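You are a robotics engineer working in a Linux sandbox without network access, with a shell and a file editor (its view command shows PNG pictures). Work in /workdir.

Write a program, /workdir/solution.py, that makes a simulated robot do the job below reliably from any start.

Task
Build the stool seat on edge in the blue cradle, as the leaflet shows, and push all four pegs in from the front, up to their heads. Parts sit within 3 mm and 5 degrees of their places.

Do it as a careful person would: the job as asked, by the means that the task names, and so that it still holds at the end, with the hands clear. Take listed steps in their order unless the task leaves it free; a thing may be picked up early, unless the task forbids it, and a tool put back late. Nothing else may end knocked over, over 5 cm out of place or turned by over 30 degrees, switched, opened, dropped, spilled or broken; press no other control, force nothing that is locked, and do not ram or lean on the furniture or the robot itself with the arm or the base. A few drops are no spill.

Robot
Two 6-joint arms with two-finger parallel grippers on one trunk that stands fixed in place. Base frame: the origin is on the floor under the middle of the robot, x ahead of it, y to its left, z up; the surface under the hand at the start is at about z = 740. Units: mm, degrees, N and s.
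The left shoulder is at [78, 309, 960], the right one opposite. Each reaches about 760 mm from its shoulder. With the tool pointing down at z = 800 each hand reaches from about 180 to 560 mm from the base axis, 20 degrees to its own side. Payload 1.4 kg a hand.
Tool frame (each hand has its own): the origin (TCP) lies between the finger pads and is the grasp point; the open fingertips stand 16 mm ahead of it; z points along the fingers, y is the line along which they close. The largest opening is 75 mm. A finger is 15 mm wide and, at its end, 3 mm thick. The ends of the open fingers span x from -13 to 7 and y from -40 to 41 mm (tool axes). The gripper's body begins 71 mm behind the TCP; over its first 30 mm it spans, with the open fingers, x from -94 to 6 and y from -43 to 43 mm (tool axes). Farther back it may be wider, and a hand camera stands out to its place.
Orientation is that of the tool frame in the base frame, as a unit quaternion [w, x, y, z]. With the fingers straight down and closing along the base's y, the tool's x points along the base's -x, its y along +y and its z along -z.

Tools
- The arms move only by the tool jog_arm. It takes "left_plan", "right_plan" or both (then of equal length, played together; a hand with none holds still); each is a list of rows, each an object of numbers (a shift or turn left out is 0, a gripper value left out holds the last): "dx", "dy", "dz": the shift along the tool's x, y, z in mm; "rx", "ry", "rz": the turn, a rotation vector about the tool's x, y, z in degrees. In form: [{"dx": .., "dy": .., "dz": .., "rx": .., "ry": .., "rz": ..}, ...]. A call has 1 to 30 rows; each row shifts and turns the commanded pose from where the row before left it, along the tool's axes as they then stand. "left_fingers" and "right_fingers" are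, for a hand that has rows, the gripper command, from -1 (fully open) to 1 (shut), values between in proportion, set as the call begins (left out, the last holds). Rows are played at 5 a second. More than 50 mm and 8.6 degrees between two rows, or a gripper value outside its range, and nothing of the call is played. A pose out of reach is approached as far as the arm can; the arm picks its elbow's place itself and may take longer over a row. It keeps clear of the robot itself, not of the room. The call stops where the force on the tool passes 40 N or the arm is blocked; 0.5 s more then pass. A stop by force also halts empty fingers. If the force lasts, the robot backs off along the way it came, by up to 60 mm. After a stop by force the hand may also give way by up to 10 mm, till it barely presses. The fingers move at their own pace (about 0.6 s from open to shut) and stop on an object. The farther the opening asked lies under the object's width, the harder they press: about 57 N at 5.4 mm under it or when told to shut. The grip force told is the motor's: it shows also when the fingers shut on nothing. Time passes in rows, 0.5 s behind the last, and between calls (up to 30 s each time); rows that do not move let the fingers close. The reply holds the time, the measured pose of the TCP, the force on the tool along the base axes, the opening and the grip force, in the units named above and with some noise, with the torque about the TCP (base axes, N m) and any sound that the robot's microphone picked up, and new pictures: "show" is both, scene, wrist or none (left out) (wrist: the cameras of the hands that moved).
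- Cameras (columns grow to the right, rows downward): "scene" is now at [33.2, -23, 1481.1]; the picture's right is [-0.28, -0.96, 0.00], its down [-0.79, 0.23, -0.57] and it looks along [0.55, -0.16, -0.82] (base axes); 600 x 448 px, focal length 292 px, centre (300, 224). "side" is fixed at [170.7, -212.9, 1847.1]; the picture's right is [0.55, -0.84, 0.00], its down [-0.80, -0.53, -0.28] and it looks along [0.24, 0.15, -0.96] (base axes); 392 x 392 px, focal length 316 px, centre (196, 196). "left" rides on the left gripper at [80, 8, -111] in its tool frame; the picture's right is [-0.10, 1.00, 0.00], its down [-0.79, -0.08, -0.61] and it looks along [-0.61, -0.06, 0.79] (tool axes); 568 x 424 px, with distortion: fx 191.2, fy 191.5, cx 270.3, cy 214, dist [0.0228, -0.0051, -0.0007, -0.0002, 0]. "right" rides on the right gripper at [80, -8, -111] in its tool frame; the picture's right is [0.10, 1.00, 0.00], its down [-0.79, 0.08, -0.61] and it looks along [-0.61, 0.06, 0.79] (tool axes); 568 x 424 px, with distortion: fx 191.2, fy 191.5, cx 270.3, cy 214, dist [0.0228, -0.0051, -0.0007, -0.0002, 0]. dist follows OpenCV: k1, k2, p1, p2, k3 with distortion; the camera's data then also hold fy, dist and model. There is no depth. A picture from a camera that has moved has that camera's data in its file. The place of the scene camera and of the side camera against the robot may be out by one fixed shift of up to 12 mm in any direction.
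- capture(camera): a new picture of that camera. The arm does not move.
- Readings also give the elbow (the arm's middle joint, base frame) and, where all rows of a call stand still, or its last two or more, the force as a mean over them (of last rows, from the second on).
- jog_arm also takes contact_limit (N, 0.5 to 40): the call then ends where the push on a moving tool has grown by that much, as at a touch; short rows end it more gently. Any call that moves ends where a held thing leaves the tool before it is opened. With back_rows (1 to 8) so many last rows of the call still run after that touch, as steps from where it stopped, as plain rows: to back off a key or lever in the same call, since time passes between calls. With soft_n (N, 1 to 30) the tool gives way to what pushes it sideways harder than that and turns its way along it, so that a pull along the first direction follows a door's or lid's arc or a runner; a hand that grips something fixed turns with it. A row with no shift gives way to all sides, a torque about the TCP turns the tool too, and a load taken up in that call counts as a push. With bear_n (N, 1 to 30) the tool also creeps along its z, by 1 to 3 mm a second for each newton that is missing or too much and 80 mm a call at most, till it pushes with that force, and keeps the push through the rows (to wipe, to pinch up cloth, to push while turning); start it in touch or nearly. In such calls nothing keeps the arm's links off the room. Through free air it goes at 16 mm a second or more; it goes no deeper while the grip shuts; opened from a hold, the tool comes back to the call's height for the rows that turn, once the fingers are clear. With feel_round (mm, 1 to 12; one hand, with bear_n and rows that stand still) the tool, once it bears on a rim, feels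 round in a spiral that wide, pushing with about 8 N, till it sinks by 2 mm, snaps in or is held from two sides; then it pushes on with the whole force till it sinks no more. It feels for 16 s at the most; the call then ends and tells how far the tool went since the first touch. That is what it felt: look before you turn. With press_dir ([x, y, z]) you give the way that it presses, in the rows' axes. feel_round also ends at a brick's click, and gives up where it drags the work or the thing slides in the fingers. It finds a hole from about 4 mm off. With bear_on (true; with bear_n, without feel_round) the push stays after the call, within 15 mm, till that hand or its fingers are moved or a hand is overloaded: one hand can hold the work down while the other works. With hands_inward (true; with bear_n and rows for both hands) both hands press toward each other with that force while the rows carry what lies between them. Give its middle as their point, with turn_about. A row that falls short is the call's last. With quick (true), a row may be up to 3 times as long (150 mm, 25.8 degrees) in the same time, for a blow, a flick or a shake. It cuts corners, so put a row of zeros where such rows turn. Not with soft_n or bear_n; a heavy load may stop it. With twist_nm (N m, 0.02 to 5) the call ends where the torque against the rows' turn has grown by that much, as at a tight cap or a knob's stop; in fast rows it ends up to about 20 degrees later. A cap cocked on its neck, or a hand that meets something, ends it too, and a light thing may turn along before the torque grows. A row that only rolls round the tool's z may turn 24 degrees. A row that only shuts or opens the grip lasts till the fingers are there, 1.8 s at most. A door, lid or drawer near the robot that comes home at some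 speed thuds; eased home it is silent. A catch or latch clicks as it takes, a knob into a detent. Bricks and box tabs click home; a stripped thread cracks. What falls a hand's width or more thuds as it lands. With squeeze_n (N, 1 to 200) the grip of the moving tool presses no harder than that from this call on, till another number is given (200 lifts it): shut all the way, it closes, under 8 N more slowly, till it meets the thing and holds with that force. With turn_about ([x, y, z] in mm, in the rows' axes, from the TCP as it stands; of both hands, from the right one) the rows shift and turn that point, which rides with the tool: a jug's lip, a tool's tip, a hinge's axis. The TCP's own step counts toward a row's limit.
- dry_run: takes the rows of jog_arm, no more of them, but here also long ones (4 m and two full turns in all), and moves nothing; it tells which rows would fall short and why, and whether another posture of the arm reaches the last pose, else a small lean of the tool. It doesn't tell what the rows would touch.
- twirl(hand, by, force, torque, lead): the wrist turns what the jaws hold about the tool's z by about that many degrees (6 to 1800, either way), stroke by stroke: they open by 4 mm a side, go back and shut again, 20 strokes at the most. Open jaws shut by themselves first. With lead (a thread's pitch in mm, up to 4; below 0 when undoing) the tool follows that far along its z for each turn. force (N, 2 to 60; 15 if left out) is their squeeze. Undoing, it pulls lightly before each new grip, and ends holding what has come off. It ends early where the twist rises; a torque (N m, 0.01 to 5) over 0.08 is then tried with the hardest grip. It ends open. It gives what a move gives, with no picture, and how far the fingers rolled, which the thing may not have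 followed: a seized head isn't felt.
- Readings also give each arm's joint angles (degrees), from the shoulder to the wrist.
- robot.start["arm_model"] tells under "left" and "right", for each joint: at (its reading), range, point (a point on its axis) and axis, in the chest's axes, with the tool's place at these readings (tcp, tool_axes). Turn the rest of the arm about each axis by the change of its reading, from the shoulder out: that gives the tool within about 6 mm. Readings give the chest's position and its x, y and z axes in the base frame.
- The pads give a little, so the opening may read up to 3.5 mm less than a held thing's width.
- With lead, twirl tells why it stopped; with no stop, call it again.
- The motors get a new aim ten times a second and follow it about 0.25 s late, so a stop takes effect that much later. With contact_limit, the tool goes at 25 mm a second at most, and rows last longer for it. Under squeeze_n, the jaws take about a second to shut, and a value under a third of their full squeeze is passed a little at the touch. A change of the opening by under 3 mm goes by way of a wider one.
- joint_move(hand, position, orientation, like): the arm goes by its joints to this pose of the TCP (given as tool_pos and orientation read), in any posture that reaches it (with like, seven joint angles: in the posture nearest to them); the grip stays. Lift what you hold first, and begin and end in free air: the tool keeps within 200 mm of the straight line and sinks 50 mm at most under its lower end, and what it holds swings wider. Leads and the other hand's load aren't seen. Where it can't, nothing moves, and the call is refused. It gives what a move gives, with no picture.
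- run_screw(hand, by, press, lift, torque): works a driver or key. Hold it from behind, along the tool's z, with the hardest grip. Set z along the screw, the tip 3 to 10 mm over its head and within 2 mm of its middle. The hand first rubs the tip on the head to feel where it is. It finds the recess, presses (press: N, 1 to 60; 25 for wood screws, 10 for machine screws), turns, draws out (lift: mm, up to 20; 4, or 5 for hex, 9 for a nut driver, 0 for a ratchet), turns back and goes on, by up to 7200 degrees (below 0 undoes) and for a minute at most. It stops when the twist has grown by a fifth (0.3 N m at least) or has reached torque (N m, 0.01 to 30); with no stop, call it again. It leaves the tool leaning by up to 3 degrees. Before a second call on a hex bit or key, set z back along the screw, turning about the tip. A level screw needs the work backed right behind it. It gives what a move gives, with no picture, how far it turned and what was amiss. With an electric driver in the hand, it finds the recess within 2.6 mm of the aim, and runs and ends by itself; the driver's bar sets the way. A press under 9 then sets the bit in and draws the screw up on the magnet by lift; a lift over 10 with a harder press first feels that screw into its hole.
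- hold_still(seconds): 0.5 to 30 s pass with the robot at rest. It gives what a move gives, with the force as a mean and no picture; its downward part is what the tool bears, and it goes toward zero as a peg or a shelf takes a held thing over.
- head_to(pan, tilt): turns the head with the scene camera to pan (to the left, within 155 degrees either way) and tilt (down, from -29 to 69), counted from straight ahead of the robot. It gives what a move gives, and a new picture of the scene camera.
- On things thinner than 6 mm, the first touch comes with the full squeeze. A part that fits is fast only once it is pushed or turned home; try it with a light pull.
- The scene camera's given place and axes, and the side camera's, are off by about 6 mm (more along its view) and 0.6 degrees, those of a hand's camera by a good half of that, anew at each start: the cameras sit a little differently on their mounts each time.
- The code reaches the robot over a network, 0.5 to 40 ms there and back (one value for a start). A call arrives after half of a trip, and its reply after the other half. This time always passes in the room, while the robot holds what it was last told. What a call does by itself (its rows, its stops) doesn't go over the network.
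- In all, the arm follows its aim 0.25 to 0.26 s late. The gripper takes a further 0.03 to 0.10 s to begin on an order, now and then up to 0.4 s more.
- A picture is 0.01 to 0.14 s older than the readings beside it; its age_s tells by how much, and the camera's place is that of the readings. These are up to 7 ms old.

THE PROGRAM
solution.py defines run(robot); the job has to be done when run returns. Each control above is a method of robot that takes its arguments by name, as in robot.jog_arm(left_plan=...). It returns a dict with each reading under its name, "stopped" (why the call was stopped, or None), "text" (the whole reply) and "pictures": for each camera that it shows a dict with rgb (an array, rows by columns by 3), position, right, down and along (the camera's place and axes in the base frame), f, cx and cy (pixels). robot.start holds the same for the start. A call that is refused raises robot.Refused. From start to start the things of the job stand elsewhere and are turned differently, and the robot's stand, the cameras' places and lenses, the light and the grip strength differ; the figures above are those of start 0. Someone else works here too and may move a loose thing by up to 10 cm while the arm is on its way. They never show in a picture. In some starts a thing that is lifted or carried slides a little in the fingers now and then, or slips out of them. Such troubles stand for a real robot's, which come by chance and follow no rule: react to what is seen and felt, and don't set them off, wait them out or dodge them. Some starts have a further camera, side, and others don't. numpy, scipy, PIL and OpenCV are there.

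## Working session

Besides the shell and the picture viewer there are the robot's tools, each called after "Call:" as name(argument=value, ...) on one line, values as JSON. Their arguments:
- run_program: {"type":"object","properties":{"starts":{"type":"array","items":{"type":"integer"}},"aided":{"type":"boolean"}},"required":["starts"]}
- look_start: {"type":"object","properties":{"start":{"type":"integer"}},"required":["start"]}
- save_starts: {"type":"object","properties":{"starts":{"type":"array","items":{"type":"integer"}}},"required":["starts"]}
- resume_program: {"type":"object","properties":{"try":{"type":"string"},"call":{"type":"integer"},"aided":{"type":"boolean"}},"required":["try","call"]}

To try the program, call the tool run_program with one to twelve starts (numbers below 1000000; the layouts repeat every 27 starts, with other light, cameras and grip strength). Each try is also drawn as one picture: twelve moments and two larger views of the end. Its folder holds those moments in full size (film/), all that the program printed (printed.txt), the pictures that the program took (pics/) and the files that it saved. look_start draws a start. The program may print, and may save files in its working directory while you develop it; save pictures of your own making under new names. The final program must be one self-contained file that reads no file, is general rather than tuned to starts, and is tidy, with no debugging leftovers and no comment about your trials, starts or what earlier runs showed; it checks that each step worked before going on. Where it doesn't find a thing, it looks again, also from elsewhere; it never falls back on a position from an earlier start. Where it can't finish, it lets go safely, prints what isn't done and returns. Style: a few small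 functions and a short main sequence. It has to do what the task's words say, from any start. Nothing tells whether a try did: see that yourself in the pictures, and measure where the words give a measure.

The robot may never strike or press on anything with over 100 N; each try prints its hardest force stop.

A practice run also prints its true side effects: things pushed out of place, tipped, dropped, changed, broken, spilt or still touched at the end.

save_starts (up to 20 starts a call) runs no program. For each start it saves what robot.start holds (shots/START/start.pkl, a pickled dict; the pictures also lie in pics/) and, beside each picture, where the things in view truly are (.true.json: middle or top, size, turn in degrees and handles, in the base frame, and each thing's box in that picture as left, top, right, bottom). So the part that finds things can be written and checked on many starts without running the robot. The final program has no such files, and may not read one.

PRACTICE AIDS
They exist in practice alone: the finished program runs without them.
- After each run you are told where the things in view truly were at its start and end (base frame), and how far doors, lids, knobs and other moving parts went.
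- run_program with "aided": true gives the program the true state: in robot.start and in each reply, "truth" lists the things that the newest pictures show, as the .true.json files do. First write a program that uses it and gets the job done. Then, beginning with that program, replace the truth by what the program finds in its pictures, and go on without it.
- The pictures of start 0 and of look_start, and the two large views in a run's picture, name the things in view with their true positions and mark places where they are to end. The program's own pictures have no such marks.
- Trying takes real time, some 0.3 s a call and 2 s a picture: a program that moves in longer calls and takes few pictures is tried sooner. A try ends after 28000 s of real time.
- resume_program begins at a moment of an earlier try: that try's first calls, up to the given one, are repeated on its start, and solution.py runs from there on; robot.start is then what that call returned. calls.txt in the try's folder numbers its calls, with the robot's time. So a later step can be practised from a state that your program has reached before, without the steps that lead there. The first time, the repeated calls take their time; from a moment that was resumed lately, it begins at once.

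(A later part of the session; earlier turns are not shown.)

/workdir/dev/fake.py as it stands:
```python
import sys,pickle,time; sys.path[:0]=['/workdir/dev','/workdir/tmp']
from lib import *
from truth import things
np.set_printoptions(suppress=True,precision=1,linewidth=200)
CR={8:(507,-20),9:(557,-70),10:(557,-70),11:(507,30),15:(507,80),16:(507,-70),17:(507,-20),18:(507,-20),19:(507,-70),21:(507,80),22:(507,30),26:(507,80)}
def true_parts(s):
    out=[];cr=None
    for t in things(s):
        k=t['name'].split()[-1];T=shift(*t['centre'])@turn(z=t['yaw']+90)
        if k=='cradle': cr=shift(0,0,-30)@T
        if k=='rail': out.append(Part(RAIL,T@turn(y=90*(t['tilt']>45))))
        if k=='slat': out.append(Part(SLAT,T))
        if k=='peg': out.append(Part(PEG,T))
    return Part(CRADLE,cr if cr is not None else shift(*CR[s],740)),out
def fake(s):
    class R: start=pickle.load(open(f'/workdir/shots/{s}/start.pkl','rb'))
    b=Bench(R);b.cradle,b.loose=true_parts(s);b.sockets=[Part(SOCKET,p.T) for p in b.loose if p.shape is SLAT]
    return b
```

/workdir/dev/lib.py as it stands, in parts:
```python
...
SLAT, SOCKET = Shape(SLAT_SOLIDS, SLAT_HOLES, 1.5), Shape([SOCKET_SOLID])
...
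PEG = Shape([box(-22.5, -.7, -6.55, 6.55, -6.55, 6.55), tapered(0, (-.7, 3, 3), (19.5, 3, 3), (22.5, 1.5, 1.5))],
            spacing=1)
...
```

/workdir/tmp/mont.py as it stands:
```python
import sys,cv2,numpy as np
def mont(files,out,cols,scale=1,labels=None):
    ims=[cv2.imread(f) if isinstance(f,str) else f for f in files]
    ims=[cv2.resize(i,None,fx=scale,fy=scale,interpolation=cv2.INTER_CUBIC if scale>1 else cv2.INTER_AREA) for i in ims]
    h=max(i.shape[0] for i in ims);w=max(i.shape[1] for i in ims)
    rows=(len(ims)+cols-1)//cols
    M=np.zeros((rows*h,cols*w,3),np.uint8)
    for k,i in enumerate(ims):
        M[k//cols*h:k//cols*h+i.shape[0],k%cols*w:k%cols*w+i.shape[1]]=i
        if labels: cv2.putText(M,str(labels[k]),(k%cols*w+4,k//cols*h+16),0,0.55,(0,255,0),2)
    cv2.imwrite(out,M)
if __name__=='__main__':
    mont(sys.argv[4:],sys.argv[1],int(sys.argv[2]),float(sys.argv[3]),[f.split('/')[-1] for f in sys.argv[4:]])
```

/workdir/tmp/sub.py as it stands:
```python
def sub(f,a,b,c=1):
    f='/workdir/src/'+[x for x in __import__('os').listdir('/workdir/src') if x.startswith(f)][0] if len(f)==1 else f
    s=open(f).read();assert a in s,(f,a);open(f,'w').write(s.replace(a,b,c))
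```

```bash
cd /workdir; cat tmp/sv.py | head -40; wc -l tmp/sv_*.txt; paste -d'\n' <(grep -v '^[0-9]' tmp/sv_a.txt | cut -c1-150) /dev/null | head -0; for v in a b; do echo == $v; cat tmp/sv_$v.txt | cut -c1-170; done
```

```text
import os,sys,pickle,time,glob; sys.path[:0]=['/workdir/dev','/workdir/tmp']
import lib
from lib import *
from fake import true_parts,fake
from replay import draw,SH,loadall
from mont import mont
np.set_printoptions(suppress=True,precision=2,linewidth=200)
lib.note=lambda *a:None;lib.log=lambda *a:None
SH['STORED']=STORED_SLAT;NM={id(v):k for k,v in SH.items()}
SETS=[f'031_start{s}' for s in (39,41,42,43,44,45,47,48,50,51,53,56)]+[f'030_start{s}' for s in (27,31,33,36)]+[d.split('/')[-1] for d in sorted(glob.glob('/workdir/runs/032_start*'))]
def load(run):
    d=pickle.load(open(f'/workdir/runs/{run}/survey.pkl','rb'));s=int(run.split('start')[1])%27
    b=fake(s);true=b.loose;b.loose=[];b.sockets=[];views=[]
    for p in true: p.T=d['cradle']@inv(b.cradle.T)@p.T
    b.cradle=Part(CRADLE,d['cradle'])
    for r in d['views']:
        T=r['T'];v=View(dict(rgb=r['rgb'],position=T[:3,3],right=T[:3,0],down=T[:3,1],along=T[:3,2],f=r['focal'][0],fy=r['focal'][1],cx=r['centre'][0],cy=r['centre'][1],dist=r['dist']))
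        v.blockers=[(SH[n],T) for n,T in r['blockers']];views.append(v)
    f=f'/workdir/tmp/cache_{run}.pkl'
    if not os.path.exists(f): pickle.dump([[(NM[id(p.kind)],NM[id(p.shape)],p.T,p.cov) for p in sightings(b,v)] for v in views],open(f,'wb'))
    for v,L in zip(views,pickle.load(open(f,'rb'))): 
        v.sightings=[Sighting(SH[k],SH[n],T) for k,n,T,c in L]
        for x,l in zip(v.sightings,L): x.cov=l[3]
        v.sightings=[x for x in v.sightings if likeness(b,v,x)[0]>.2]
    return b,true,views
def err(true,kind,T):
    return min((norm(p.T[:3,3]-T[:3,3]),min(norm(untwist(inv(p.T@S)@T)[3:]) for S in SYMMETRIES[kind]),i) for i,p in enumerate(true) if p.shape is kind)
def letter(k): return 'rsp'[[RAIL,SLAT,PEG].index(k)]
def report(b,true):
    out=[];hit=set()
    for p in b.loose:
        e=err(true,p.shape,p.T);ok=e[0]<16 and e[1]<14
        if ok: hit.add(e[2])
        out.append(f"{letter(p.shape) if ok else '!'+letter(p.shape).upper()}{p.score:.2f}/{e[0]:.0f},{e[1]:.0f}")
    return ' '.join(sorted(out))+' MISS '*(len(hit)<len(true))+''.join(letter(p.shape) for i,p in enumerate(true) if i not in hit)
def job(run):
    b,true,views=load(run);out=[run[-2:]]
    for n in (1,3,4,5):
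        t=time.time();take_stock(b,views[:n]);out.append(f'\n   {n} {time.time()-t:.0f}s '+report(b,true))
    return ' '.join(out)
   96 tmp/sv_a.txt
   87 tmp/sv_b.txt
  183 total
== a
27 
   3 p0.34/1,1 p0.36/2,1 p0.37/1,1 p0.55/2,0 r0.60/1,2 r0.65/1,1 s0.40/1,1 s0.51/4,2 s0.61/5,2 
   5 p0.36/1,1 p0.47/1,0 p0.54/2,1 p0.56/1,1 r0.58/1,1 r0.58/1,2 s0.50/4,2 s0.52/2,2 s0.60/2,2
28 
   3 p0.42/2,1 p0.47/2,0 p0.52/1,1 p0.66/1,1 r0.68/2,2 r0.72/1,2 s0.44/6,8 s0.63/2,1 s0.70/3,1 
   5 !P0.47/162,99 !S0.48/43,11 p0.45/1,1 p0.47/2,1 p0.52/1,1 r0.69/1,2 r0.72/1,2 s0.52/2,1 s0.59/3,1 MISS sp
29 
   3 p0.37/3,0 p0.44/2,1 p0.52/2,1 r0.36/7,7 r0.59/4,1 s0.38/5,2 s0.44/2,3 s0.57/3,1 MISS p 
   5 !R0.40/2,15 !S0.38/52,23 !S0.39/107,22 p0.41/2,0 p0.50/1,1 r0.81/4,1 s0.44/3,1 MISS rsspp
30 
   3 p0.33/2,0 p0.34/2,0 p0.38/2,0 r0.34/3,1 r0.53/2,2 s0.47/3,1 s0.63/5,1 s0.69/4,2 MISS p 
   5 !P0.31/28,9 r0.32/3,1 r0.49/2,2 s0.39/13,11 s0.53/4,2 s0.55/5,1 MISS pppp
31 
   3 p0.39/1,0 p0.44/3,1 p0.47/1,0 p0.47/1,1 r0.43/7,3 r0.75/1,1 s0.49/3,1 s0.54/2,1 s0.68/5,1 
   5 p0.43/1,0 p0.47/2,0 p0.49/1,0 p0.63/3,0 r0.40/7,3 r0.72/1,2 s0.52/14,2 s0.53/3,2 s0.66/5,1
32 
   3 p0.33/2,1 p0.48/1,1 p0.51/2,1 r0.59/4,2 r0.79/1,1 s0.51/3,2 s0.55/3,2 s0.57/4,2 MISS p 
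   5 !P0.34/41,13 !S0.48/47,13 p0.37/1,1 p0.41/2,0 p0.54/3,1 r0.57/2,1 r0.71/1,2 s0.45/3,2 s0.53/4,2 MISS sp
33 
   3 p0.36/1,0 p0.43/1,2 p0.53/2,0 p0.54/3,1 r0.68/1,1 r0.77/1,5 s0.56/2,2 s0.62/3,1 s0.66/4,2 
   5 p0.34/2,1 p0.45/1,1 p0.49/1,0 p0.55/1,0 r0.70/1,1 r0.72/1,5 s0.57/2,2 s0.60/3,1 s0.64/4,2
34 
   3 !P0.63/22,2 !S0.39/23,2 !S0.46/24,3 !S0.59/21,2 p0.40/5,12 p0.55/4,1 r0.61/4,1 r0.72/4,3 MISS ssspp 
   5 !P0.55/22,2 !S0.38/73,28 !S0.40/24,3 !S0.59/21,2 p0.42/2,1 p0.51/3,0 r0.57/5,1 r0.66/4,3 MISS ssspp
35 
   3 p0.52/2,1 p0.54/3,1 p0.60/1,1 r0.71/1,2 r0.72/6,4 s0.43/1,4 s0.46/2,4 s0.56/3,1 MISS p 
   5 p0.40/1,1 p0.53/2,0 p0.55/1,1 p0.56/3,1 r0.65/1,2 r0.68/4,6 s0.47/2,2 s0.50/1,4 s0.51/3,1
36 
   3 p0.33/2,1 p0.35/2,1 p0.46/2,1 p0.56/1,0 r0.62/3,1 r0.69/2,1 s0.36/2,4 s0.42/3,1 s0.66/4,2 
   5 p0.46/2,1 p0.50/2,0 p0.53/1,0 p0.70/1,1 r0.57/2,1 r0.64/2,1 s0.38/3,1 s0.42/5,3 s0.66/4,2
37 
   3 !P0.38/73,16 !P0.51/57,9 !R0.53/18,6 !S0.65/44,3 p0.45/12,2 p0.58/15,2 r0.66/14,4 s0.38/1,1 MISS rsspp 
   5 !P0.36/67,9 !P0.39/44,39 !P0.62/17,2 !R0.51/18,6 !R0.63/18,2 !S0.33/722,18 !S0.55/44,3 p0.45/12,2 s0.35/1,1 MISS rrssppp
38 
   3 !P0.40/80,9 !P0.55/73,8 p0.47/2,0 p0.57/2,0 r0.56/2,2 r0.80/2,2 s0.39/1,2 s0.41/2,1 s0.45/2,1 MISS pp 
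   5 !P0.41/80,9 !P0.51/73,8 !S0.50/72,8 p0.50/2,1 p0.59/1,0 r0.55/2,2 r0.80/2,2 s0.37/1,2 s0.39/2,1 MISS spp
39 
   3 p0.50/1,1 p0.62/2,1 r0.58/1,2 r0.66/1,1 s0.50/1,2 s0.50/3,1 s0.58/3,2 MISS pp 
   5 p0.41/2,1 p0.55/1,1 p0.58/2,1 p0.62/2,0 r0.57/1,2 r0.64/1,1 s0.47/1,2 s0.50/2,1 s0.54/4,3
41 
   3 p0.38/2,0 p0.46/2,1 r0.68/1,3 r0.70/2,1 s0.47/2,2 s0.50/2,3 s0.53/4,2 MISS pp 
   5 p0.31/2,1 p0.39/4,1 p0.45/1,1 p0.59/2,0 r0.65/1,3 r0.69/2,1 s0.55/3,2 s0.56/2,2 s0.59/4,2
42 
   3 p0.42/2,1 p0.45/2,1 p0.46/2,0 p0.61/2,1 r0.59/6,1 r0.75/1,2 s0.49/2,3 s0.52/2,1 s0.63/4,1 
   5 p0.44/2,1 p0.47/2,1 p0.58/2,1 p0.59/0,1 r0.52/5,2 r0.76/2,1 s0.58/2,2 s0.58/3,2 s0.58/4,1
43 
   3 p0.39/1,3 p0.46/2,1 p0.47/2,0 r0.57/2,1 r0.67/3,1 s0.45/4,2 s0.50/3,2 s0.62/5,1 MISS p 
   5 p0.37/1,3 p0.42/1,0 p0.48/2,0 r0.62/3,1 r0.68/2,1 s0.46/3,2 s0.51/2,2 s0.59/5,1 MISS p
44 
   3 p0.36/1,1 p0.42/2,0 r0.70/0,6 r0.71/2,2 s0.54/4,2 s0.57/2,1 s0.64/4,1 MISS pp 
   5 p0.40/2,0 p0.41/2,0 p0.42/2,1 p0.51/3,0 r0.69/1,6 r0.71/4,2 s0.55/3,2 s0.56/2,1 s0.65/4,2
45 
   3 p0.33/3,13 p0.41/2,1 p0.41/4,8 p0.57/1,1 r0.60/0,3 r0.67/1,4 s0.53/3,3 s0.55/2,2 s0.61/4,2 
   5 p0.40/2,3 p0.42/1,1 p0.44/2,1 p0.54/1,1 r0.64/1,4 r0.75/1,1 s0.56/3,3 s0.59/3,2 s0.63/5,2
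47 
   3 p0.36/1,1 p0.55/2,1 p0.58/2,1 p0.61/2,1 r0.48/4,2 r0.62/4,2 s0.48/4,7 s0.51/1,2 s0.53/3,2 
   5 p0.44/2,1 p0.54/2,0 p0.58/2,1 p0.67/2,1 r0.50/7,2 r0.58/4,2 s0.40/4,7 s0.59/1,2 s0.60/3,2
48 
   3 p0.47/2,1 p0.48/2,1 p0.54/2,0 p0.66/1,1 r0.65/2,2 r0.72/1,1 s0.50/2,2 s0.54/2,3 s0.57/3,1 
   5 p0.45/1,1 p0.46/2,1 p0.54/1,0 p0.60/3,1 r0.65/3,1 r0.66/1,1 s0.55/4,1 s0.64/3,2 s0.66/2,2
50 
   3 p0.32/1,5 p0.38/3,11 p0.43/2,0 r0.61/2,1 r0.80/4,2 s0.54/2,4 s0.55/3,2 s0.66/4,1 MISS p 
   5 p0.33/3,0 p0.34/3,7 p0.40/1,0 p0.43/2,1 r0.73/1,2 r0.76/4,2 s0.55/6,3 s0.57/3,2 s0.66/3,2
51 
   3 p0.41/2,1 p0.55/1,1 p0.56/2,0 p0.74/2,0 r0.63/1,2 r0.75/1,1 s0.34/3,3 s0.38/1,1 s0.76/5,2 
   5 p0.47/2,0 p0.51/2,0 p0.62/1,1 p0.64/0,0 r0.60/1,2 r0.66/1,1 s0.40/1,2 s0.43/3,3 s0.76/5,2
53 
   3 !P0.32/5,17 p0.38/5,9 p0.64/2,0 r0.64/1,2 r0.79/1,2 s0.42/3,1 s0.45/2,1 s0.56/4,1 MISS pp 
   5 !P0.33/4,15 p0.38/1,1 p0.38/2,6 p0.63/2,1 r0.59/1,2 r0.71/1,2 s0.44/3,1 s0.51/4,1 s0.59/3,2 MISS p
56 
   3 p0.40/1,3 p0.41/1,0 p0.46/1,1 p0.49/2,0 r0.52/4,1 r0.57/6,6 s0.58/7,2 s0.59/3,2 s0.65/4,1 
   5 p0.45/2,1 p0.52/2,0 p0.52/2,0 p0.60/2,0 r0.53/4,5 r0.76/4,1 s0.58/3,2 s0.61/2,2 s0.63/4,1
64 
   3 !S0.36/818,41 p0.44/1,2 p0.47/2,0 r0.46/1,6 r0.73/3,2 s0.37/1,2 s0.52/3,1 MISS spp 
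   5 p0.32/2,1 p0.39/1,0 p0.42/2,0 r0.44/1,6 r0.66/3,2 s0.34/1,2 s0.50/6,2 MISS sp
65 
   3 p0.45/2,0 p0.55/2,1 p0.59/2,0 r0.55/1,2 r0.77/2,2 s0.52/3,2 s0.62/2,2 s0.68/4,2 MISS p 
   5 p0.51/1,1 p0.58/2,1 p0.60/2,1 r0.51/1,2 r0.72/2,2 s0.62/1,3 s0.62/2,2 s0.66/4,2 MISS p
66 
   3 p0.33/3,7 p0.38/1,2 p0.45/3,0 p0.56/3,1 r0.41/2,1 r0.63/1,1 s0.43/2,3 s0.57/3,1 s0.60/2,1 
   5 p0.33/3,7 p0.38/1,2 p0.45/3,0 p0.56/3,1 r0.41/2,1 r0.63/1,1 s0.43/2,3 s0.57/3,1 s0.60/2,1
67 
   3 p0.37/1,1 p0.37/2,1 p0.43/3,0 p0.50/2,1 r0.66/1,2 r0.78/2,4 s0.54/3,1 s0.55/2,1 s0.67/4,1 
   5 p0.37/1,1 p0.37/2,1 p0.43/3,0 p0.50/2,1 r0.66/1,2 r0.78/2,4 s0.54/3,1 s0.55/2,1 s0.67/4,1
68 
   3 p0.43/2,2 p0.45/2,0 p0.48/2,1 p0.59/2,0 r0.74/2,1 r0.75/2,3 s0.48/1,4 s0.62/2,2 s0.67/4,2 
   5 p0.43/2,2 p0.45/2,0 p0.48/2,1 p0.59/2,0 r0.74/2,1 r0.75/2,3 s0.48/1,4 s0.62/2,2 s0.67/4,2
69 
   3 p0.44/1,1 p0.45/2,0 p0.55/2,0 p0.64/2,0 r0.61/2,2 r0.71/1,1 s0.44/3,2 s0.51/2,1 s0.59/4,2 
   5 p0.44/1,1 p0.45/2,0 p0.55/2,0 p0.64/2,0 r0.61/2,2 r0.71/1,1 s0.44/3,2 s0.51/2,1 s0.59/4,2
70 
   3 p0.39/2,1 p0.42/2,1 p0.60/1,0 p0.71/1,1 r0.44/3,2 r0.64/3,2 s0.50/4,8 s0.62/3,1 s0.66/5,2 
   5 p0.42/2,1 p0.51/2,1 p0.57/1,1 p0.74/2,0 r0.49/3,2 r0.63/2,2 s0.58/1,3 s0.59/3,1 s0.66/5,2
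71 
   3 p0.42/1,1 p0.43/1,1 p0.56/1,0 r0.60/3,3 r0.68/2,2 s0.42/11,0 s0.42/2,1 s0.75/4,1 MISS p 
   5 p0.41/2,2 p0.44/2,0 p0.45/1,1 p0.57/2,1 r0.59/2,5 r0.62/2,2 s0.39/2,1 s0.56/3,3 s0.74/4,1
== b
27 
   3 p0.38/1,1 p0.41/2,1 p0.54/1,1 r0.50/1,1 r0.61/1,2 s0.40/1,1 s0.52/4,2 s0.59/5,2 MISS p 
   5 p0.43/2,1 p0.50/1,0 p0.64/1,1 p0.64/2,1 r0.45/1,1 r0.58/1,2 s0.50/4,2 s0.52/1,2 s0.59/2,2
28 
   3 p0.49/2,2 p0.52/1,1 p0.54/1,0 p0.67/1,0 r0.70/1,2 r0.72/1,2 s0.48/5,7 s0.63/2,1 s0.66/4,1 
   5 !S0.45/30,12 p0.38/1,0 p0.45/1,0 p0.54/2,1 p0.66/1,1 r0.69/1,2 r0.72/1,2 s0.51/2,1 s0.56/4,1 MISS s
29 
   3 p0.43/2,1 p0.53/2,1 p0.61/2,0 p0.62/1,1 r0.54/8,7 r0.65/4,1 s0.42/2,2 s0.56/2,2 s0.57/3,1 
   5 !P0.39/70,22 !S0.46/74,22 p0.45/2,0 p0.52/2,0 p0.63/1,1 r0.67/2,13 r0.81/4,1 s0.44/3,1 s0.46/2,2 MISS sp
30 
   3 p0.41/1,2 p0.45/2,1 p0.51/2,1 p0.62/2,0 r0.53/2,0 r0.67/2,2 s0.47/2,1 s0.63/5,1 s0.70/4,2 
   5 !P0.40/28,9 p0.43/1,0 p0.47/2,1 p0.49/2,0 r0.52/3,1 r0.63/2,2 s0.40/13,11 s0.53/4,2 s0.55/5,1 MISS p
31 
   3 p0.49/1,0 p0.53/4,1 p0.54/2,0 p0.56/1,1 r0.58/7,2 r0.73/1,1 s0.50/2,1 s0.57/2,1 s0.70/5,1 
   5 p0.53/1,0 p0.56/1,0 p0.59/2,0 p0.65/2,0 r0.52/7,2 r0.78/1,2 s0.55/14,2 s0.58/3,2 s0.68/5,1
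32 
   3 p0.36/1,1 p0.47/1,1 p0.60/1,1 p0.64/2,1 r0.55/6,3 r0.81/1,1 s0.47/6,7 s0.55/2,1 s0.58/2,3 
   5 !P0.45/38,13 !S0.48/47,13 p0.46/1,1 p0.48/2,0 p0.62/1,1 r0.53/3,1 r0.74/1,2 s0.46/2,1 s0.54/4,2 MISS sp
33 
   3 p0.42/1,1 p0.48/1,0 p0.55/1,1 p0.57/2,0 r0.70/1,1 r0.81/1,5 s0.54/2,2 s0.61/3,1 s0.66/3,2 
   5 p0.45/1,0 p0.46/1,1 p0.54/2,0 p0.63/2,0 r0.73/1,1 r0.76/1,5 s0.56/2,2 s0.60/3,1 s0.63/4,2
34 
   3 !P0.48/24,1 !P0.66/22,2 !S0.45/23,2 !S0.50/24,3 !S0.59/21,2 p0.45/2,1 p0.58/4,1 r0.74/4,3 r0.76/4,1 MISS ssspp 
   5 !P0.39/24,1 !P0.58/22,2 !S0.40/23,2 !S0.43/24,3 !S0.59/21,2 p0.47/2,1 p0.55/3,0 r0.69/4,3 r0.71/4,1 MISS ssspp
35 
   3 p0.32/2,2 p0.43/3,1 p0.48/1,1 p0.62/2,1 r0.59/1,2 r0.62/6,4 s0.40/1,2 s0.42/4,2 s0.54/3,2 
   5 p0.44/1,1 p0.46/2,1 p0.52/1,1 p0.57/3,1 r0.53/1,2 r0.62/4,6 s0.46/2,2 s0.49/1,4 s0.50/3,2
36 
   3 p0.37/2,0 p0.39/1,6 p0.44/1,1 p0.66/1,0 r0.53/3,1 r0.67/2,1 s0.36/6,1 s0.41/4,1 s0.65/4,2 
   5 p0.56/2,1 p0.58/0,0 p0.58/1,1 p0.74/1,1 r0.49/2,1 r0.63/2,1 s0.37/4,1 s0.44/7,3 s0.65/4,2
37 
   3 !P0.34/73,16 !P0.38/57,9 !R0.69/18,6 !S0.32/733,15 !S0.59/44,3 p0.46/12,2 p0.59/15,2 r0.69/14,4 s0.37/1,1 MISS rsspp 
   5 !P0.38/67,9 !P0.44/45,40 !P0.63/17,2 !R0.67/18,6 !S0.35/48,7 !S0.54/52,4 p0.49/12,2 r0.64/15,3 s0.34/1,1 MISS rssppp
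38 
   3 !P0.40/80,8 !P0.53/73,8 p0.50/1,1 r0.67/2,2 r0.70/3,2 s0.37/3,2 s0.38/1,1 s0.41/1,1 MISS ppp 
   5 !P0.43/80,8 !P0.49/73,8 !S0.49/72,8 p0.52/2,1 p0.65/1,0 r0.63/2,2 r0.76/5,4 s0.35/3,2 s0.36/1,1 MISS spp
39 
   3 p0.40/1,2 p0.55/2,1 p0.60/2,0 p0.60/2,2 r0.68/2,1 r0.76/1,1 s0.48/4,1 s0.49/2,2 s0.57/13,2 
   5 p0.53/2,1 p0.65/2,1 p0.68/2,0 p0.71/1,0 r0.67/2,1 r0.73/1,1 s0.47/2,2 s0.48/4,1 s0.54/4,3
41 
   3 p0.38/1,0 p0.45/2,1 p0.48/2,0 p0.65/2,1 r0.69/2,1 r0.71/1,3 s0.47/2,2 s0.50/2,3 s0.56/4,2 
   5 p0.40/1,1 p0.54/1,0 p0.60/3,1 p0.61/1,0 r0.68/1,3 r0.70/2,1 s0.59/1,2 s0.61/3,2 s0.61/4,2
42 
   3 p0.50/2,1 p0.52/2,0 p0.60/2,1 p0.62/2,1 r0.60/6,1 r0.74/1,2 s0.47/2,2 s0.51/0,1 s0.62/4,1 
   5 p0.52/2,1 p0.53/2,1 p0.61/2,1 p0.64/1,1 r0.53/5,2 r0.75/3,1 s0.57/2,2 s0.57/3,2 s0.57/4,1
43 
   3 p0.40/1,5 p0.49/1,0 p0.52/2,1 p0.60/2,0 r0.61/1,1 r0.74/3,1 s0.48/4,2 s0.50/7,3 s0.64/5,1 
   5 p0.44/1,1 p0.50/1,1 p0.55/1,1 p0.66/2,0 r0.67/3,1 r0.69/2,1 s0.49/3,2 s0.51/1,2 s0.61/5,1
44 
   3 p0.32/2,2 p0.40/1,0 p0.51/2,0 r0.70/2,2 r0.74/1,7 s0.55/3,1 s0.57/2,1 s0.64/4,1 MISS p 
   5 p0.43/2,2 p0.52/2,0 p0.52/2,1 p0.62/2,0 r0.69/4,2 r0.71/1,7 s0.56/2,1 s0.56/3,2 s0.64/4,2
45 
   3 p0.32/1,2 p0.40/2,1 p0.52/2,1 p0.60/1,1 r0.65/1,2 r0.67/1,3 s0.55/2,2 s0.55/2,3 s0.60/4,2 
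   5 p0.47/2,0 p0.52/2,1 p0.57/1,0 p0.57/1,1 r0.60/2,2 r0.72/1,1 s0.56/2,3 s0.59/3,2 s0.62/5,2
47 
   3 p0.39/2,1 p0.40/2,1 p0.47/1,0 p0.65/2,1 r0.48/6,1 r0.56/3,1 s0.50/1,2 s0.51/2,3 s0.52/5,2 
   5 p0.46/1,2 p0.49/1,0 p0.51/2,1 p0.62/2,1 r0.51/8,2 r0.53/3,1 s0.44/5,2 s0.57/0,2 s0.58/3,2
48 
   3 p0.50/2,0 p0.58/2,1 p0.60/2,0 p0.72/2,1 r0.76/2,2 r0.81/1,1 s0.57/2,2 s0.57/2,3 s0.59/4,1 
   5 p0.51/2,0 p0.54/1,1 p0.59/1,0 p0.66/2,1 r0.73/3,2 r0.74/1,1 s0.57/5,1 s0.67/1,2 s0.67/3,2
50 
   3 p0.40/2,2 p0.41/2,0 p0.47/2,0 p0.52/1,0 r0.71/4,3 r0.84/4,2 s0.53/3,1 s0.54/1,5 s0.65/6,2 
   5 p0.48/1,1 p0.48/1,1 p0.51/2,0 p0.65/2,1 r0.76/1,1 r0.77/4,2 s0.54/7,3 s0.55/3,2 s0.68/4,2
51 
   3 p0.46/2,1 p0.55/1,0 p0.65/1,1 p0.70/2,0 r0.66/1,2 r0.82/1,1 s0.35/2,4 s0.35/3,3 s0.76/5,2 
   5 p0.50/2,0 p0.51/1,0 p0.66/1,1 p0.68/2,1 r0.61/1,2 r0.70/1,1 s0.39/1,2 s0.45/3,3 s0.76/5,2
53 
   3 !P0.35/5,17 p0.40/4,10 p0.47/1,0 p0.73/2,0 r0.69/1,2 r0.80/1,2 s0.46/2,2 s0.46/2,9 s0.66/4,1 MISS p 
   5 p0.44/3,0 p0.46/2,1 p0.52/1,1 p0.74/2,1 r0.64/1,2 r0.73/1,2 s0.48/3,1 s0.60/4,1 s0.64/3,2
56 
   3 p0.43/1,3 p0.46/1,0 p0.55/2,2 p0.64/2,1 r0.50/6,1 r0.61/5,6 s0.58/6,2 s0.59/2,1 s0.65/4,1 
   5 p0.45/2,1 p0.58/1,0 p0.59/2,0 p0.66/2,0 r0.58/4,5 r0.63/4,1 s0.58/4,2 s0.63/2,2 s0.63/4,1
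64 
   3 !S0.40/818,41 p0.38/1,0 p0.41/2,0 p0.50/1,2 p0.56/3,0 r0.68/1,5 r0.77/3,2 s0.44/2,2 s0.59/4,2 MISS s 
   5 p0.44/1,0 p0.47/1,1 p0.50/2,0 p0.61/2,0 r0.64/1,5 r0.69/3,2 s0.41/3,2 s0.41/3,2 s0.59/5,2
65 
   3 p0.47/2,2 p0.51/2,0 p0.58/3,1 p0.63/2,0 r0.67/1,2 r0.84/2,2 s0.53/3,2 s0.62/2,2 s0.69/4,2 
   5 p0.55/2,1 p0.57/2,0 p0.64/2,1 p0.68/2,1 r0.62/1,2 r0.77/2,2 s0.63/1,3 s0.64/3,2 s0.66/4,2
66 
   3 p0.43/2,1 p0.47/1,1 p0.56/2,0 p0.68/2,1 r0.57/2,1 r0.78/1,1 s0.41/2,2 s0.56/3,1 s0.61/3,2 
   5 p0.43/2,1 p0.47/1,1 p0.56/2,0 p0.68/2,1 r0.57/2,1 r0.78/1,1 s0.41/2,2 s0.56/3,1 s0.61/3,2
67 
   3 p0.35/3,2 p0.36/7,5 p0.55/2,1 r0.54/1,2 r0.75/3,3 s0.54/3,1 s0.58/5,1 s0.67/4,1 MISS p 
   5 p0.35/3,2 p0.36/7,5 p0.55/2,1 r0.54/1,2 r0.75/3,3 s0.54/3,1 s0.58/5,1 s0.67/4,1 MISS p
68 
   3 p0.41/1,1 p0.47/1,1 p0.48/2,2 p0.64/3,0 r0.70/2,1 r0.73/2,4 s0.45/1,4 s0.61/3,1 s0.66/4,2 
   5 p0.41/1,1 p0.47/1,1 p0.48/2,2 p0.64/3,0 r0.70/2,1 r0.73/2,4 s0.45/1,4 s0.61/3,1 s0.66/4,2
```

```bash
cd /workdir; pkill -f sv2.py; sleep 1; pkill -f sv2.py; cat tmp/sub.py tmp/lg.sh; PYTHONPATH=tmp python3 - <<'E'
from sub import sub
sub('f',"""RAIL: ((.12, .31, -.22), (.18, .2, .45)),
         SLAT: ((.15, .25, -.38), (.13, .16, .45)), PEG: ((.42, .52, -.55), (.18, .2, .55))}""","""RAIL: ((.17, .36, -.35), (.2, .22, .6)),
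         SLAT: ((.17, .28, -.48), (.15, .17, .5)), PEG: ((.5, .6, -.95), (.2, .24, .75))}""")
E
for s in 74 76 90; do echo == $s; grep -E "^##|gauge|^  push|^Traceback|Setback" runs/043_start$s/fits.txt | grep -v "^[0-9]" | awk '/## left peg of the top/{f=1} f' | cut -c1-200; done
```

```text
def sub(f,a,b,c=1):
    f='/workdir/src/'+[x for x in __import__('os').listdir('/workdir/src') if x.startswith(f)][0] if len(f)==1 else f
    s=open(f).read();assert a in s,(f,a);open(f,'w').write(s.replace(a,b,c))
#!/bin/bash
# lg.sh RUN [from-pattern] [n]  : condensed log
grep -v "^  call\|^     [lr] e=\|^[0-9]* part\|^    [ ~(a-z].*[a-z(]*(.*)$\|^ *File\|^ *[~^]*$\|^SNAP\|Traceback" /workdir/runs/$1/fits.txt | awk -v p="$2" '$0~p{f=1} f' | awk '/^[0-9]+ (fixed|near|held|SLID|gauge) /{ if($1!=n){printf "%s%s",(n?"\n":""),$1;n=$1}; printf " %s%s/%s",substr($2,1,1),substr($3,2),substr($4,2); next} {gsub(/  +/," ");printf " |%s",$0}' | cut -c1-${4:-230} | head -${3:-60}; echo
== 74
## left peg of the top rail None
  push 16.5 0 aside 1.0 [0. 0. 0.] rail[ -6 -19 239]0 peg[-34  53 239]90
  push 8.2 0 aside 1.3 [0. 0. 0.] rail[ -6 -19 239]0 peg[-26  53 239]90
  push 5.9 0 aside 0.6 [0. 0. 0.] rail[ -2 -17 239]1 peg[-19  55 239]91
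## left peg of the top rail 5.8970860696237075
  gauge left 6.4 sd 0.72 [-6.4  0.1 -0.8 -0.7 -3.1 -0.5] rail[ -6 -18 239]0 peg[-23  54 238]94
  gauge left 0.3 sd 0.88 [-0.3  0.3 -0.4 -0.7 -1.4 -1. ] rail[ -6 -18 239]0 peg[-18  54 239]92
  gauge left -0.2 sd 1.01 [ 0.2 -0.  -0.5 -0.7 -1.7  0.1] rail[ -6 -18 239]0 peg[-18  54 239]92
## right peg of the top rail None
  push 23.1 1 aside 0.4 [0. 0. 0.] peg[-32 -89 240]90 rail[  2 -18 239]3
  push 22.8 2 aside 2.4 [0. 0. 0.] peg[-26 -87 240]87 rail[  8 -18 239]4
  push 24.6 1 aside 0.3 [0. 0. 0.] peg[-30 -90 240]88 rail[  4 -18 239]3
  push 23.2 1 aside 1.4 [0.  1.6 0. ] peg[-34 -89 239]89 rail[  0 -18 239]2
  push 24.9 2 aside 1.3 [0.  1.6 0. ] peg[-27 -89 239]88 rail[  8 -18 239]4
  push 22.9 1 aside 3.5 [ 0.  -1.6  0. ] peg[-31 -93 237]87 rail[  3 -18 239]3
  push 25.2 2 aside 3.8 [ 0.  -1.6  0. ] peg[-27 -92 237]86 rail[  8 -18 239]4
  push 16.2 0 aside 1.3 [0.  0.  1.6] peg[-34 -90 239]88 rail[ -6 -18 239]0
  push 6.7 0 aside 1.1 [0.  0.  1.6] peg[-24 -90 240]88 rail[ -6 -18 239]0
## right peg of the top rail 6.661876394546091
  gauge left 7.5 sd 0.83 [-7.5  0.3 -0.7 -1.1 -2.7 -1. ] peg[-25 -90 238]94 rail[ -6 -18 239]0
  gauge left 1.2 sd 1.01 [-1.2  0.3 -0.5 -1.2 -1.6 -1.1] peg[-19 -90 239]92 rail[ -6 -18 239]0
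  gauge left 0.4 sd 1.05 [-0.4  0.5 -0.3 -0.6 -0.9 -2. ] peg[-18 -90 239]92 rail[ -6 -18 239]0
## left peg of the bottom rail None
  push 23.0 1 aside 4.3 [0. 0. 0.] rail[ -6 -18  49]0 peg[-40  50  45]89
  push 17.0 0 aside 0.9 [0. 0. 0.] rail[ -6 -18  49]0 peg[-34  54  49]90
  push 9.2 0 aside 0.6 [0. 0. 0.] rail[ -6 -18  49]0 peg[-26  54  49]90
  push 5.5 0 aside 0.2 [0. 0. 0.] rail[ -6 -18  49]0 peg[-22  54  49]90
## left peg of the bottom rail 5.470661509387252
  gauge right 4.6 sd 0.64 [-4.6  0.4 -0.8  0.1 -3.  -1.7] rail[ -6 -18  49]0 peg[-22  54  48]93
  gauge right 4.4 sd 0.63 [-4.3  0.6 -0.8  0.1 -2.9 -2.4] rail[ -6 -18  49]0 peg[-21  54  48]93
  gauge right 0.3 sd 0.85 [-0.3  0.1 -0.6  0.5 -2.1 -0.6] rail[ -5 -18  49]0 peg[-17  54  49]92
  gauge right 3.5 sd 0.65 [-3.5  0.3 -0.6  0.4 -2.  -1.1] rail[ -5 -18  49]0 peg[-17  54  49]92
  gauge right 3.2 sd 0.66 [-3.2  0.2 -0.5  0.2 -1.7 -1. ] rail[ -5 -18  49]0 peg[-17  54  49]92
  gauge right -0.6 sd 0.87 [ 0.6 -0.3 -0.5  0.4 -1.7  1.2] rail[ -5 -18  49]0 peg[-16  54  49]92
  gauge right 3.4 sd 0.6 [-3.4  0.1 -0.6  0.9 -2.  -0.5] rail[ -5 -18  49]0 peg[-16  54  49]92
    raise Setback('the part does not go home')
<run_path>.Setback: the part does not go home
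## left peg of the bottom rail 3.3671249347177827
  gauge right -0.3 sd 1.42 [ 0.3 -0.2 -0.   0.4 -0.2  1. ] rail[ -5 -18  49]0 peg[-16  54  49]92
  gauge right 1.7 sd 1.23 [-1.7 -0.1  0.   0.9  0.1  0.3] rail[ -5 -18  49]0 peg[-16  54  49]92
## right peg of the bottom rail None
  push 23.4 1 aside 2.5 [0. 0. 0.] rail[ -5 -18  49]0 peg[-40 -92  46]89
  push 21.2 1 aside 0.9 [0. 0. 0.] rail[ -5 -18  49]0 peg[-37 -90  49]89
  push 11.7 0 aside 1.1 [0. 0. 0.] rail[ -5 -19  49]0 peg[-28 -90  49]90
  push 6.1 0 aside 1.1 [0. 0. 0.] rail[ -5 -19  49]1 peg[-21 -90  49]90
## right peg of the bottom rail 6.116770196176166
  gauge right 5.7 sd 0.34 [-5.7  0.3  1.   0.9  2.9 -0.3] rail[ -5 -19  49]0 peg[-21 -90  49]93
  gauge right 1.6 sd 0.32 [-1.5  0.7  0.4  1.3  0.2 -2.1] rail[ -5 -19  49]0 peg[-17 -91  49]92
  gauge right 1.4 sd 0.33 [-1.4  0.9  0.4  1.5  0.2 -2.9] rail[ -5 -19  49]0 peg[-17 -91  49]92
== 76
## left peg of the top rail None
  push 23.2 1 aside 3.0 [0. 0. 0.] rail[ -7  -6 239]2 peg[-42  67 237]89
  push 20.4 1 aside 0.5 [0. 0. 0.] rail[ -9  -6 239]1 peg[-41  67 239]90
  push 12.4 0 aside 0.6 [0. 0. 0.] rail[-13  -6 239]0 peg[-33  66 240]88
  push 7.4 0 aside 1.2 [0. 0. 0.] rail[-10  -6 239]1 peg[-24  67 239]90
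## left peg of the top rail 7.3689630999169005
  gauge right 2.7 sd 0.6 [-2.7 -0.6 -0.2  1.2 -1.1  2.4] rail[-13  -6 239]0 peg[-28  67 239]92
  gauge right 0.2 sd 0.74 [-0.2 -0.5 -0.3  1.1 -1.   1.8] rail[-13  -6 239]0 peg[-26  66 239]92
  gauge right 0.4 sd 0.74 [-0.3 -0.4 -0.3  1.1 -0.9  1.6] rail[-13  -6 239]0 peg[-26  66 239]92
## right peg of the top rail None
  push 20.7 1 aside 1.0 [0. 0. 0.] rail[ -9  -6 239]1 peg[-40 -78 239]90
  push 9.3 0 aside 0.9 [0. 0. 0.] rail[-13  -6 239]0 peg[-32 -78 239]88
  push 8.2 1 aside 0.4 [0. 0. 0.] rail[ -8  -5 239]1 peg[-26 -77 239]89
## right peg of the top rail 8.189126093937695
  gauge left 8.0 sd 0.99 [-8.   0.2 -0.8 -1.  -3.2 -0.6] rail[-13  -5 239]0 peg[-31 -77 238]94
  gauge left 4.1 sd 1.02 [-4.1  0.3 -0.4 -0.2 -1.6 -1. ] rail[-13  -5 239]0 peg[-28 -77 238]93
  gauge left 0.1 sd 1.24 [-0.1  0.1 -0.2 -1.5 -0.7 -0.2] rail[-13  -5 239]0 peg[-23 -78 239]92
  gauge left -0.1 sd 1.22 [ 0.1 -0.1 -0.4 -1.5 -1.5  0.3] rail[-13  -5 239]0 peg[-24 -77 239]92
## left peg of the bottom rail None
  push 16.9 0 aside 0.0 [0. 0. 0.] rail[-13  -6  49]0 peg[-42  66  49]90
  push 8.7 0 aside 0.7 [0. 0. 0.] rail[-13  -6  49]0 peg[-34  66  49]90
  push 4.3 0 aside 0.5 [0. 0. 0.] rail[-13  -6  49]0 peg[-30  66  49]89
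## left peg of the bottom rail 4.334146258834927
  gauge right 4.9 sd 0.98 [-4.9 -0.4 -0.3  0.4 -1.4  1.5] rail[-13  -6  49]0 peg[-30  67  49]93
  gauge right 1.6 sd 0.95 [-1.6 -0.1 -0.3  0.7 -1.1  0.4] rail[-13  -6  49]0 peg[-25  67  49]92
  gauge right 2.2 sd 0.97 [-2.2 -0.4 -0.2  0.4 -0.6  1.7] rail[-13  -6  49]0 peg[-25  67  49]92
  gauge right 1.9 sd 0.98 [-1.9 -0.3 -0.2  1.  -0.5  1.2] rail[-12  -6  49]0 peg[-25  67  49]92
  gauge right 1.9 sd 0.97 [-1.9 -0.6 -0.3  0.5 -1.   2.3] rail[-12  -6  49]0 peg[-25  66  49]92
  gauge right 1.4 sd 1.29 [-1.4 -0.5 -0.3  0.5 -1.   2.2] rail[-12  -6  49]0 peg[-25  66  49]92
  gauge right 1.9 sd 0.97 [-1.9 -0.6 -0.2  0.7 -0.8  2.4] rail[-12  -6  49]0 peg[-25  66  49]92
    raise Setback('the part does not go home')
<run_path>.Setback: the part does not go home
## left peg of the bottom rail 1.9186973923981547
  gauge right 1.3 sd 0.63 [-1.3  0.2 -0.3  0.3 -1.3 -0.7] rail[-12  -6  49]0 peg[-25  66  49]92
  gauge right 0.3 sd 0.95 [-0.3 -0.2 -0.4 -0.2 -1.5  0.8] rail[-12  -6  49]0 peg[-25  66  49]92
## right peg of the bottom rail None
  push 19.2 0 aside 0.6 [0. 0. 0.] rail[-12  -6  49]0 peg[-43 -77  48]90
  push 16.2 0 aside 0.2 [0. 0. 0.] rail[-12  -6  49]0 peg[-39 -78  49]89
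  push 9.6 0 aside 0.3 [0. 0. 0.] rail[-12  -6  49]0 peg[-33 -78  49]90
  push 2.9 0 aside 1.1 [0. 0. 0.] rail[-12  -6  49]0 peg[-26 -78  49]90
## right peg of the bottom rail 3.6
  gauge left 3.7 sd 0.93 [-3.7  0.3  0.1 -0.5  0.2 -1.2] rail[-12  -6  49]0 peg[-26 -78  49]92
  gauge left 6.1 sd 0.92 [-6.1  0.1  0.1 -0.4  0.5 -0.3] rail[-12  -6  49]0 peg[-23 -78  49]92
  gauge left 1.2 sd 0.97 [-1.2  0.1 -0.1 -0.8 -0.6 -0.6] rail[-12  -6  49]0 peg[-23 -78  49]92
  gauge left 5.9 sd 0.97 [-5.9  0.2  0.1 -0.5  0.6 -0.7] rail[-12  -6  49]0 peg[-23 -78  49]92
  gauge left 1.3 sd 0.96 [-1.3  0.  -0.2 -0.4 -0.9 -0.1] rail[-12  -6  49]0 peg[-23 -77  49]92
  gauge left 1.0 sd 1.17 [-1.   0.3  0.1 -0.4  0.5 -1. ] rail[-12  -6  49]0 peg[-23 -77  49]92
== 90
## left peg of the top rail None
  push 23.0 1 aside 1.9 [0. 0. 0.] rail[ -1  -1 239]2 peg[-34  70 238]91
  push 23.2 2 aside 1.8 [0. 0. 0.] rail[  6  -1 239]4 peg[-27  69 239]89
  push 14.1 0 aside 0.9 [0. 0. 0.] rail[ -6  -1 239]0 peg[-27  72 239]89
  push 1.8 0 aside 1.1 [0. 0. 0.] rail[ -6  -1 239]0 peg[-18  72 239]91
## left peg of the top rail 3.6
  gauge right 1.8 sd 0.68 [-1.7  0.4 -0.3  1.7 -1.1 -1.5] rail[ -6  -1 239]0 peg[-18  72 239]92
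  gauge right 0.4 sd 0.64 [-0.4  0.2 -0.2  1.7 -0.8 -1.1] rail[ -6  -1 239]0 peg[-17  72 239]92
## right peg of the top rail None
  push 20.3 1 aside 0.6 [0. 0. 0.] rail[ -2  -1 239]1 peg[-35 -72 239]90
  push 8.3 0 aside 0.1 [0. 0. 0.] rail[ -6  -1 239]0 peg[-27 -73 239]89
  push 2.6 0 aside 0.0 [0. 0. 0.] rail[ -6  -1 239]0 peg[-22 -73 239]90
## right peg of the top rail 3.6
  gauge left 3.5 sd 0.66 [-3.5  0.1 -0.4 -1.1 -1.7 -0.3] rail[ -6  -1 239]0 peg[-22 -73 239]92
  gauge left -0.1 sd 0.73 [ 0.1  0.4 -0.3 -1.4 -0.9 -1.4] rail[ -6  -1 239]0 peg[-19 -72 239]92
  gauge left 0.2 sd 0.74 [-0.2  0.4 -0.4 -2.1 -1.1 -1.6] rail[ -6  -1 239]0 peg[-19 -72 239]92
## left peg of the bottom rail None
  push 22.4 1 aside 2.3 [0. 0. 0.] peg[-39  69  47]90 rail[-6 -1 49]0
  push 22.8 1 aside 3.6 [0. 0. 0.] peg[-39  68  46]89 rail[-6 -1 49]0
  push 15.9 0 aside 1.5 [0.  1.6 0. ] peg[-32  72  49]90 rail[-6 -1 49]0
  push 8.8 0 aside 0.7 [0.  1.6 0. ] peg[-24  71  49]90 rail[-6 -1 49]0
  push 4.8 0 aside 4.1 [0.  1.6 0. ] peg[-20  71  49]91 rail[-6 -1 49]0
## left peg of the bottom rail 4.795345348444538
  gauge right 5.0 sd 0.66 [-5.  -0.  -0.1  1.5 -0.4  0.1] peg[-20  71  49]92 rail[-6 -1 49]0
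  gauge right -1.0 sd 1.01 [ 1.   0.  -0.1  1.3 -0.3 -0.1] peg[-16  71  49]92 rail[-6 -1 49]0
  gauge right 2.9 sd 0.64 [-2.9  0.  -0.1  1.2 -0.3 -0.1] peg[-16  71  49]92 rail[-6 -1 49]0
  gauge right 0.6 sd 0.64 [-0.6  0.1 -0.1  1.3 -0.2 -0.5] peg[-16  71  49]92 rail[-6 -1 49]0
  gauge right 0.8 sd 0.61 [-0.8  0.2  0.2  1.   0.5 -0.7] peg[-16  71  49]92 rail[-5 -1 49]0
## right peg of the bottom rail None
  push 16.1 0 aside 1.1 [0. 0. 0.] peg[-34 -73  49]90 rail[-5 -1 49]0
  push 7.6 0 aside 0.5 [0. 0. 0.] peg[-25 -73  49]90 rail[-5 -1 49]0
## right peg of the bottom rail 7.605637584214502
  gauge left 8.2 sd 0.97 [-8.2 -0.  -0.5 -1.4 -1.8  0.2] peg[-25 -73  48]94 rail[-5 -1 49]0
  gauge left 1.9 sd 1.31 [-1.9  0.2  0.1 -0.6  0.4 -0.8] peg[-18 -73  49]92 rail[-5 -1 49]0
  gauge left 1.9 sd 1.33 [-1.9  0.3  0.2 -0.4  0.5 -1.3] peg[-18 -73  49]92 rail[-5 -1 49]0
  gauge left 1.8 sd 1.31 [-1.8  0.2  0.1 -0.7  0.5 -0.9] peg[-18 -73  49]92 rail[-5 -1 49]0
  gauge left 1.8 sd 1.31 [-1.8  0.4  0.  -0.4  0.  -1.6] peg[-18 -73  49]92 rail[-5 -1 49]0
```

```bash
cd /workdir; grep -E "^[0-9]+ gauge" runs/043_start74/fits.txt | tail -14; echo; grep -E "^[0-9]+ gauge" runs/043_start76/fits.txt | tail -16;  cat tmp/mont.py; cat dev/replay.py | head -50; cat tmp/crop.py
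```

```text
206 gauge q0.79 w23 [ 6.8  0.  -0.1 -1.2 -1.6 -1.1]
207 gauge q0.81 w22 [ 7.6  0.  -0.  -0.6 -0.9 -2. ]
227 gauge q0.81 w19 [-4.6  0.  -0.1  0.1 -3.  -1.7]
228 gauge q0.80 w19 [-4.3  0.  -0.1  0.1 -2.9 -2.4]
229 gauge q0.81 w16 [-0.3  0.  -0.1  0.5 -2.1 -0.6]
230 gauge q0.78 w20 [-3.5  0.  -0.1  0.4 -2.  -1.1]
231 gauge q0.76 w20 [-3.2  0.  -0.1  0.2 -1.7 -1. ]
232 gauge q0.82 w16 [ 0.6  0.  -0.1  0.4 -1.7  1.2]
233 gauge q0.75 w22 [ 4.6 -0.  -0.1  0.9 -2.  -0.5]
235 gauge q0.73 w18 [ 0.3  0.   0.   0.4 -0.2  1. ]
236 gauge q0.74 w19 [ 6.3 -0.   0.   0.9  0.1  0.3]
262 gauge q0.60 w63 [ 2.3  0.2  0.3  0.9  2.9 -0.3]
263 gauge q0.69 w60 [-1.6  0.2  0.3  1.3  0.2 -2.1]
264 gauge q0.73 w58 [-1.4  0.3  0.4  1.5  0.2 -2.9]

136 gauge q0.75 w22 [ 0.1  0.  -0.  -1.5 -1.5  0.3]
153 gauge q0.69 w20 [ 3.1 -0.  -0.   0.4 -1.4  1.5]
154 gauge q0.80 w18 [-1.6  0.  -0.   0.7 -1.1  0.4]
155 gauge q0.73 w18 [ 5.8 -0.  -0.   0.4 -0.6  1.7]
156 gauge q0.70 w18 [ 6.1 -0.  -0.   1.  -0.5  1.2]
157 gauge q0.74 w18 [ 6.1 -0.  -0.   0.5 -1.   2.3]
158 gauge q0.70 w15 [ 6.6 -0.  -0.   0.5 -1.   2.2]
159 gauge q0.72 w18 [ 6.1 -0.  -0.   0.7 -0.8  2.4]
161 gauge q0.68 w19 [-1.3 -0.  -0.   0.3 -1.3 -0.7]
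162 gauge q0.66 w14 [-0.3 -0.  -0.  -0.2 -1.5  0.8]
184 gauge q0.66 w19 [ 4.3  0.   0.  -0.5  0.2 -1.2]
185 gauge q0.67 w17 [ 1.9  0.   0.  -0.4  0.5 -0.3]
186 gauge q0.55 w18 [-1.2 -0.  -0.  -0.8 -0.6 -0.6]
187 gauge q0.64 w16 [ 2.1 -0.   0.  -0.5  0.6 -0.7]
188 gauge q0.59 w16 [-1.3 -0.  -0.  -0.4 -0.9 -0.1]
189 gauge q0.74 w13 [ 7.   0.   0.  -0.4  0.5 -1. ]
import sys,cv2,numpy as np
def mont(files,out,cols,scale=1,labels=None):
    ims=[cv2.imread(f) if isinstance(f,str) else f for f in files]
    ims=[cv2.resize(i,None,fx=scale,fy=scale,interpolation=cv2.INTER_CUBIC if scale>1 else cv2.INTER_AREA) for i in ims]
    h=max(i.shape[0] for i in ims);w=max(i.shape[1] for i in ims)
    rows=(len(ims)+cols-1)//cols
    M=np.zeros((rows*h,cols*w,3),np.uint8)
    for k,i in enumerate(ims):
        M[k//cols*h:k//cols*h+i.shape[0],k%cols*w:k%cols*w+i.shape[1]]=i
        if labels: cv2.putText(M,str(labels[k]),(k%cols*w+4,k//cols*h+16),0,0.55,(0,255,0),2)
    cv2.imwrite(out,M)
if __name__=='__main__':
    mont(sys.argv[4:],sys.argv[1],int(sys.argv[2]),float(sys.argv[3]),[f.split('/')[-1] for f in sys.argv[4:]])
import sys,pickle,time; sys.path[:0]=['/workdir/dev','/workdir/tmp']
import lib
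from lib import *
from mont import mont
np.set_printoptions(suppress=True,precision=2,linewidth=200)
SH=dict(RAIL=RAIL,SLAT=SLAT,PEG=PEG,CRADLE=CRADLE,SOCKET=SOCKET,PALM=PALM,F0=FINGERS[0],F1=FINGERS[1])
def loadall(f):
    out=[];h=open(f,'rb')
    while True:
        try: out.append(pickle.load(h))
        except EOFError: return out
def records(run,want=lambda r:True):
    raw={};out=[]
    for r in loadall(f'/workdir/runs/{run}/views.pkl'):
        if 'jpg' in r: raw[r['n']]=r['jpg']
        if not want(r): continue
        T=r['T'];v=View(dict(rgb=cv2.imdecode(raw[r['n']],1),position=T[:3,3],right=T[:3,0],down=T[:3,1],along=T[:3,2],f=r['focal'][0],fy=r['focal'][1],cx=r['centre'][0],cy=r['centre'][1],dist=r['dist']))
        r['names']=[n for n,T in r['bodies']];r['run']=run
        for k in('bodies','others','blockers'): r[k]=[(SH[n],T) for n,T in r[k] if n]
        v.blockers=r['blockers'];r['view']=v;out.append(r)
    return out
def draw(v,bodies,others=(),s=3,im=None,col=(0,255,0),crop=None):
    if im is None: im=(255*cv2.resize(v.image[...,::-1],None,fx=s,fy=s,interpolation=cv2.INTER_CUBIC).clip(0,1)**.85).astype(np.uint8)
    px=outline(v,bodies,others)[1]
    for u in px: cv2.circle(im,tuple(np.round(((u+.5)*s-.5)*16).astype(int)),12,col,-1,cv2.LINE_AA,4)
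    if crop:
        c=np.clip((px.mean(0)*s).astype(int),crop,np.array(im.shape[1::-1])-crop);im=im[c[1]-crop:c[1]+crop,c[0]-crop:c[0]+crop]
    return im
import sys,cv2,numpy as np
def crop(f,x0,y0,x1,y1,s,gain=1.0,flip=False,grid=True):
    im=cv2.imread(f) if isinstance(f,str) else f
    M=np.array([[s,0,-(x0-0.5)*s-0.5],[0,s,-(y0-0.5)*s-0.5]],float)
    o=cv2.warpAffine(im,M,(int((x1-x0)*s),int((y1-y0)*s)),flags=cv2.INTER_CUBIC)
    o=(255*(o/255.)**(1/gain)).astype(np.uint8)
    if grid:
        for x in range((x0+19)//20*20,x1,20):
            X=int((x-x0+.5)*s);cv2.line(o,(X,0),(X,8),(0,255,0),1);cv2.putText(o,str(x),(X+2,18),0,0.4,(0,255,0),1)
        for y in range((y0+19)//20*20,y1,20):
            Y=int((y-y0+.5)*s);cv2.line(o,(0,Y),(8,Y),(0,255,0),1);cv2.putText(o,str(y),(10,Y+4),0,0.4,(0,255,0),1)
    return o[::-1,::-1].copy() if flip else o
```

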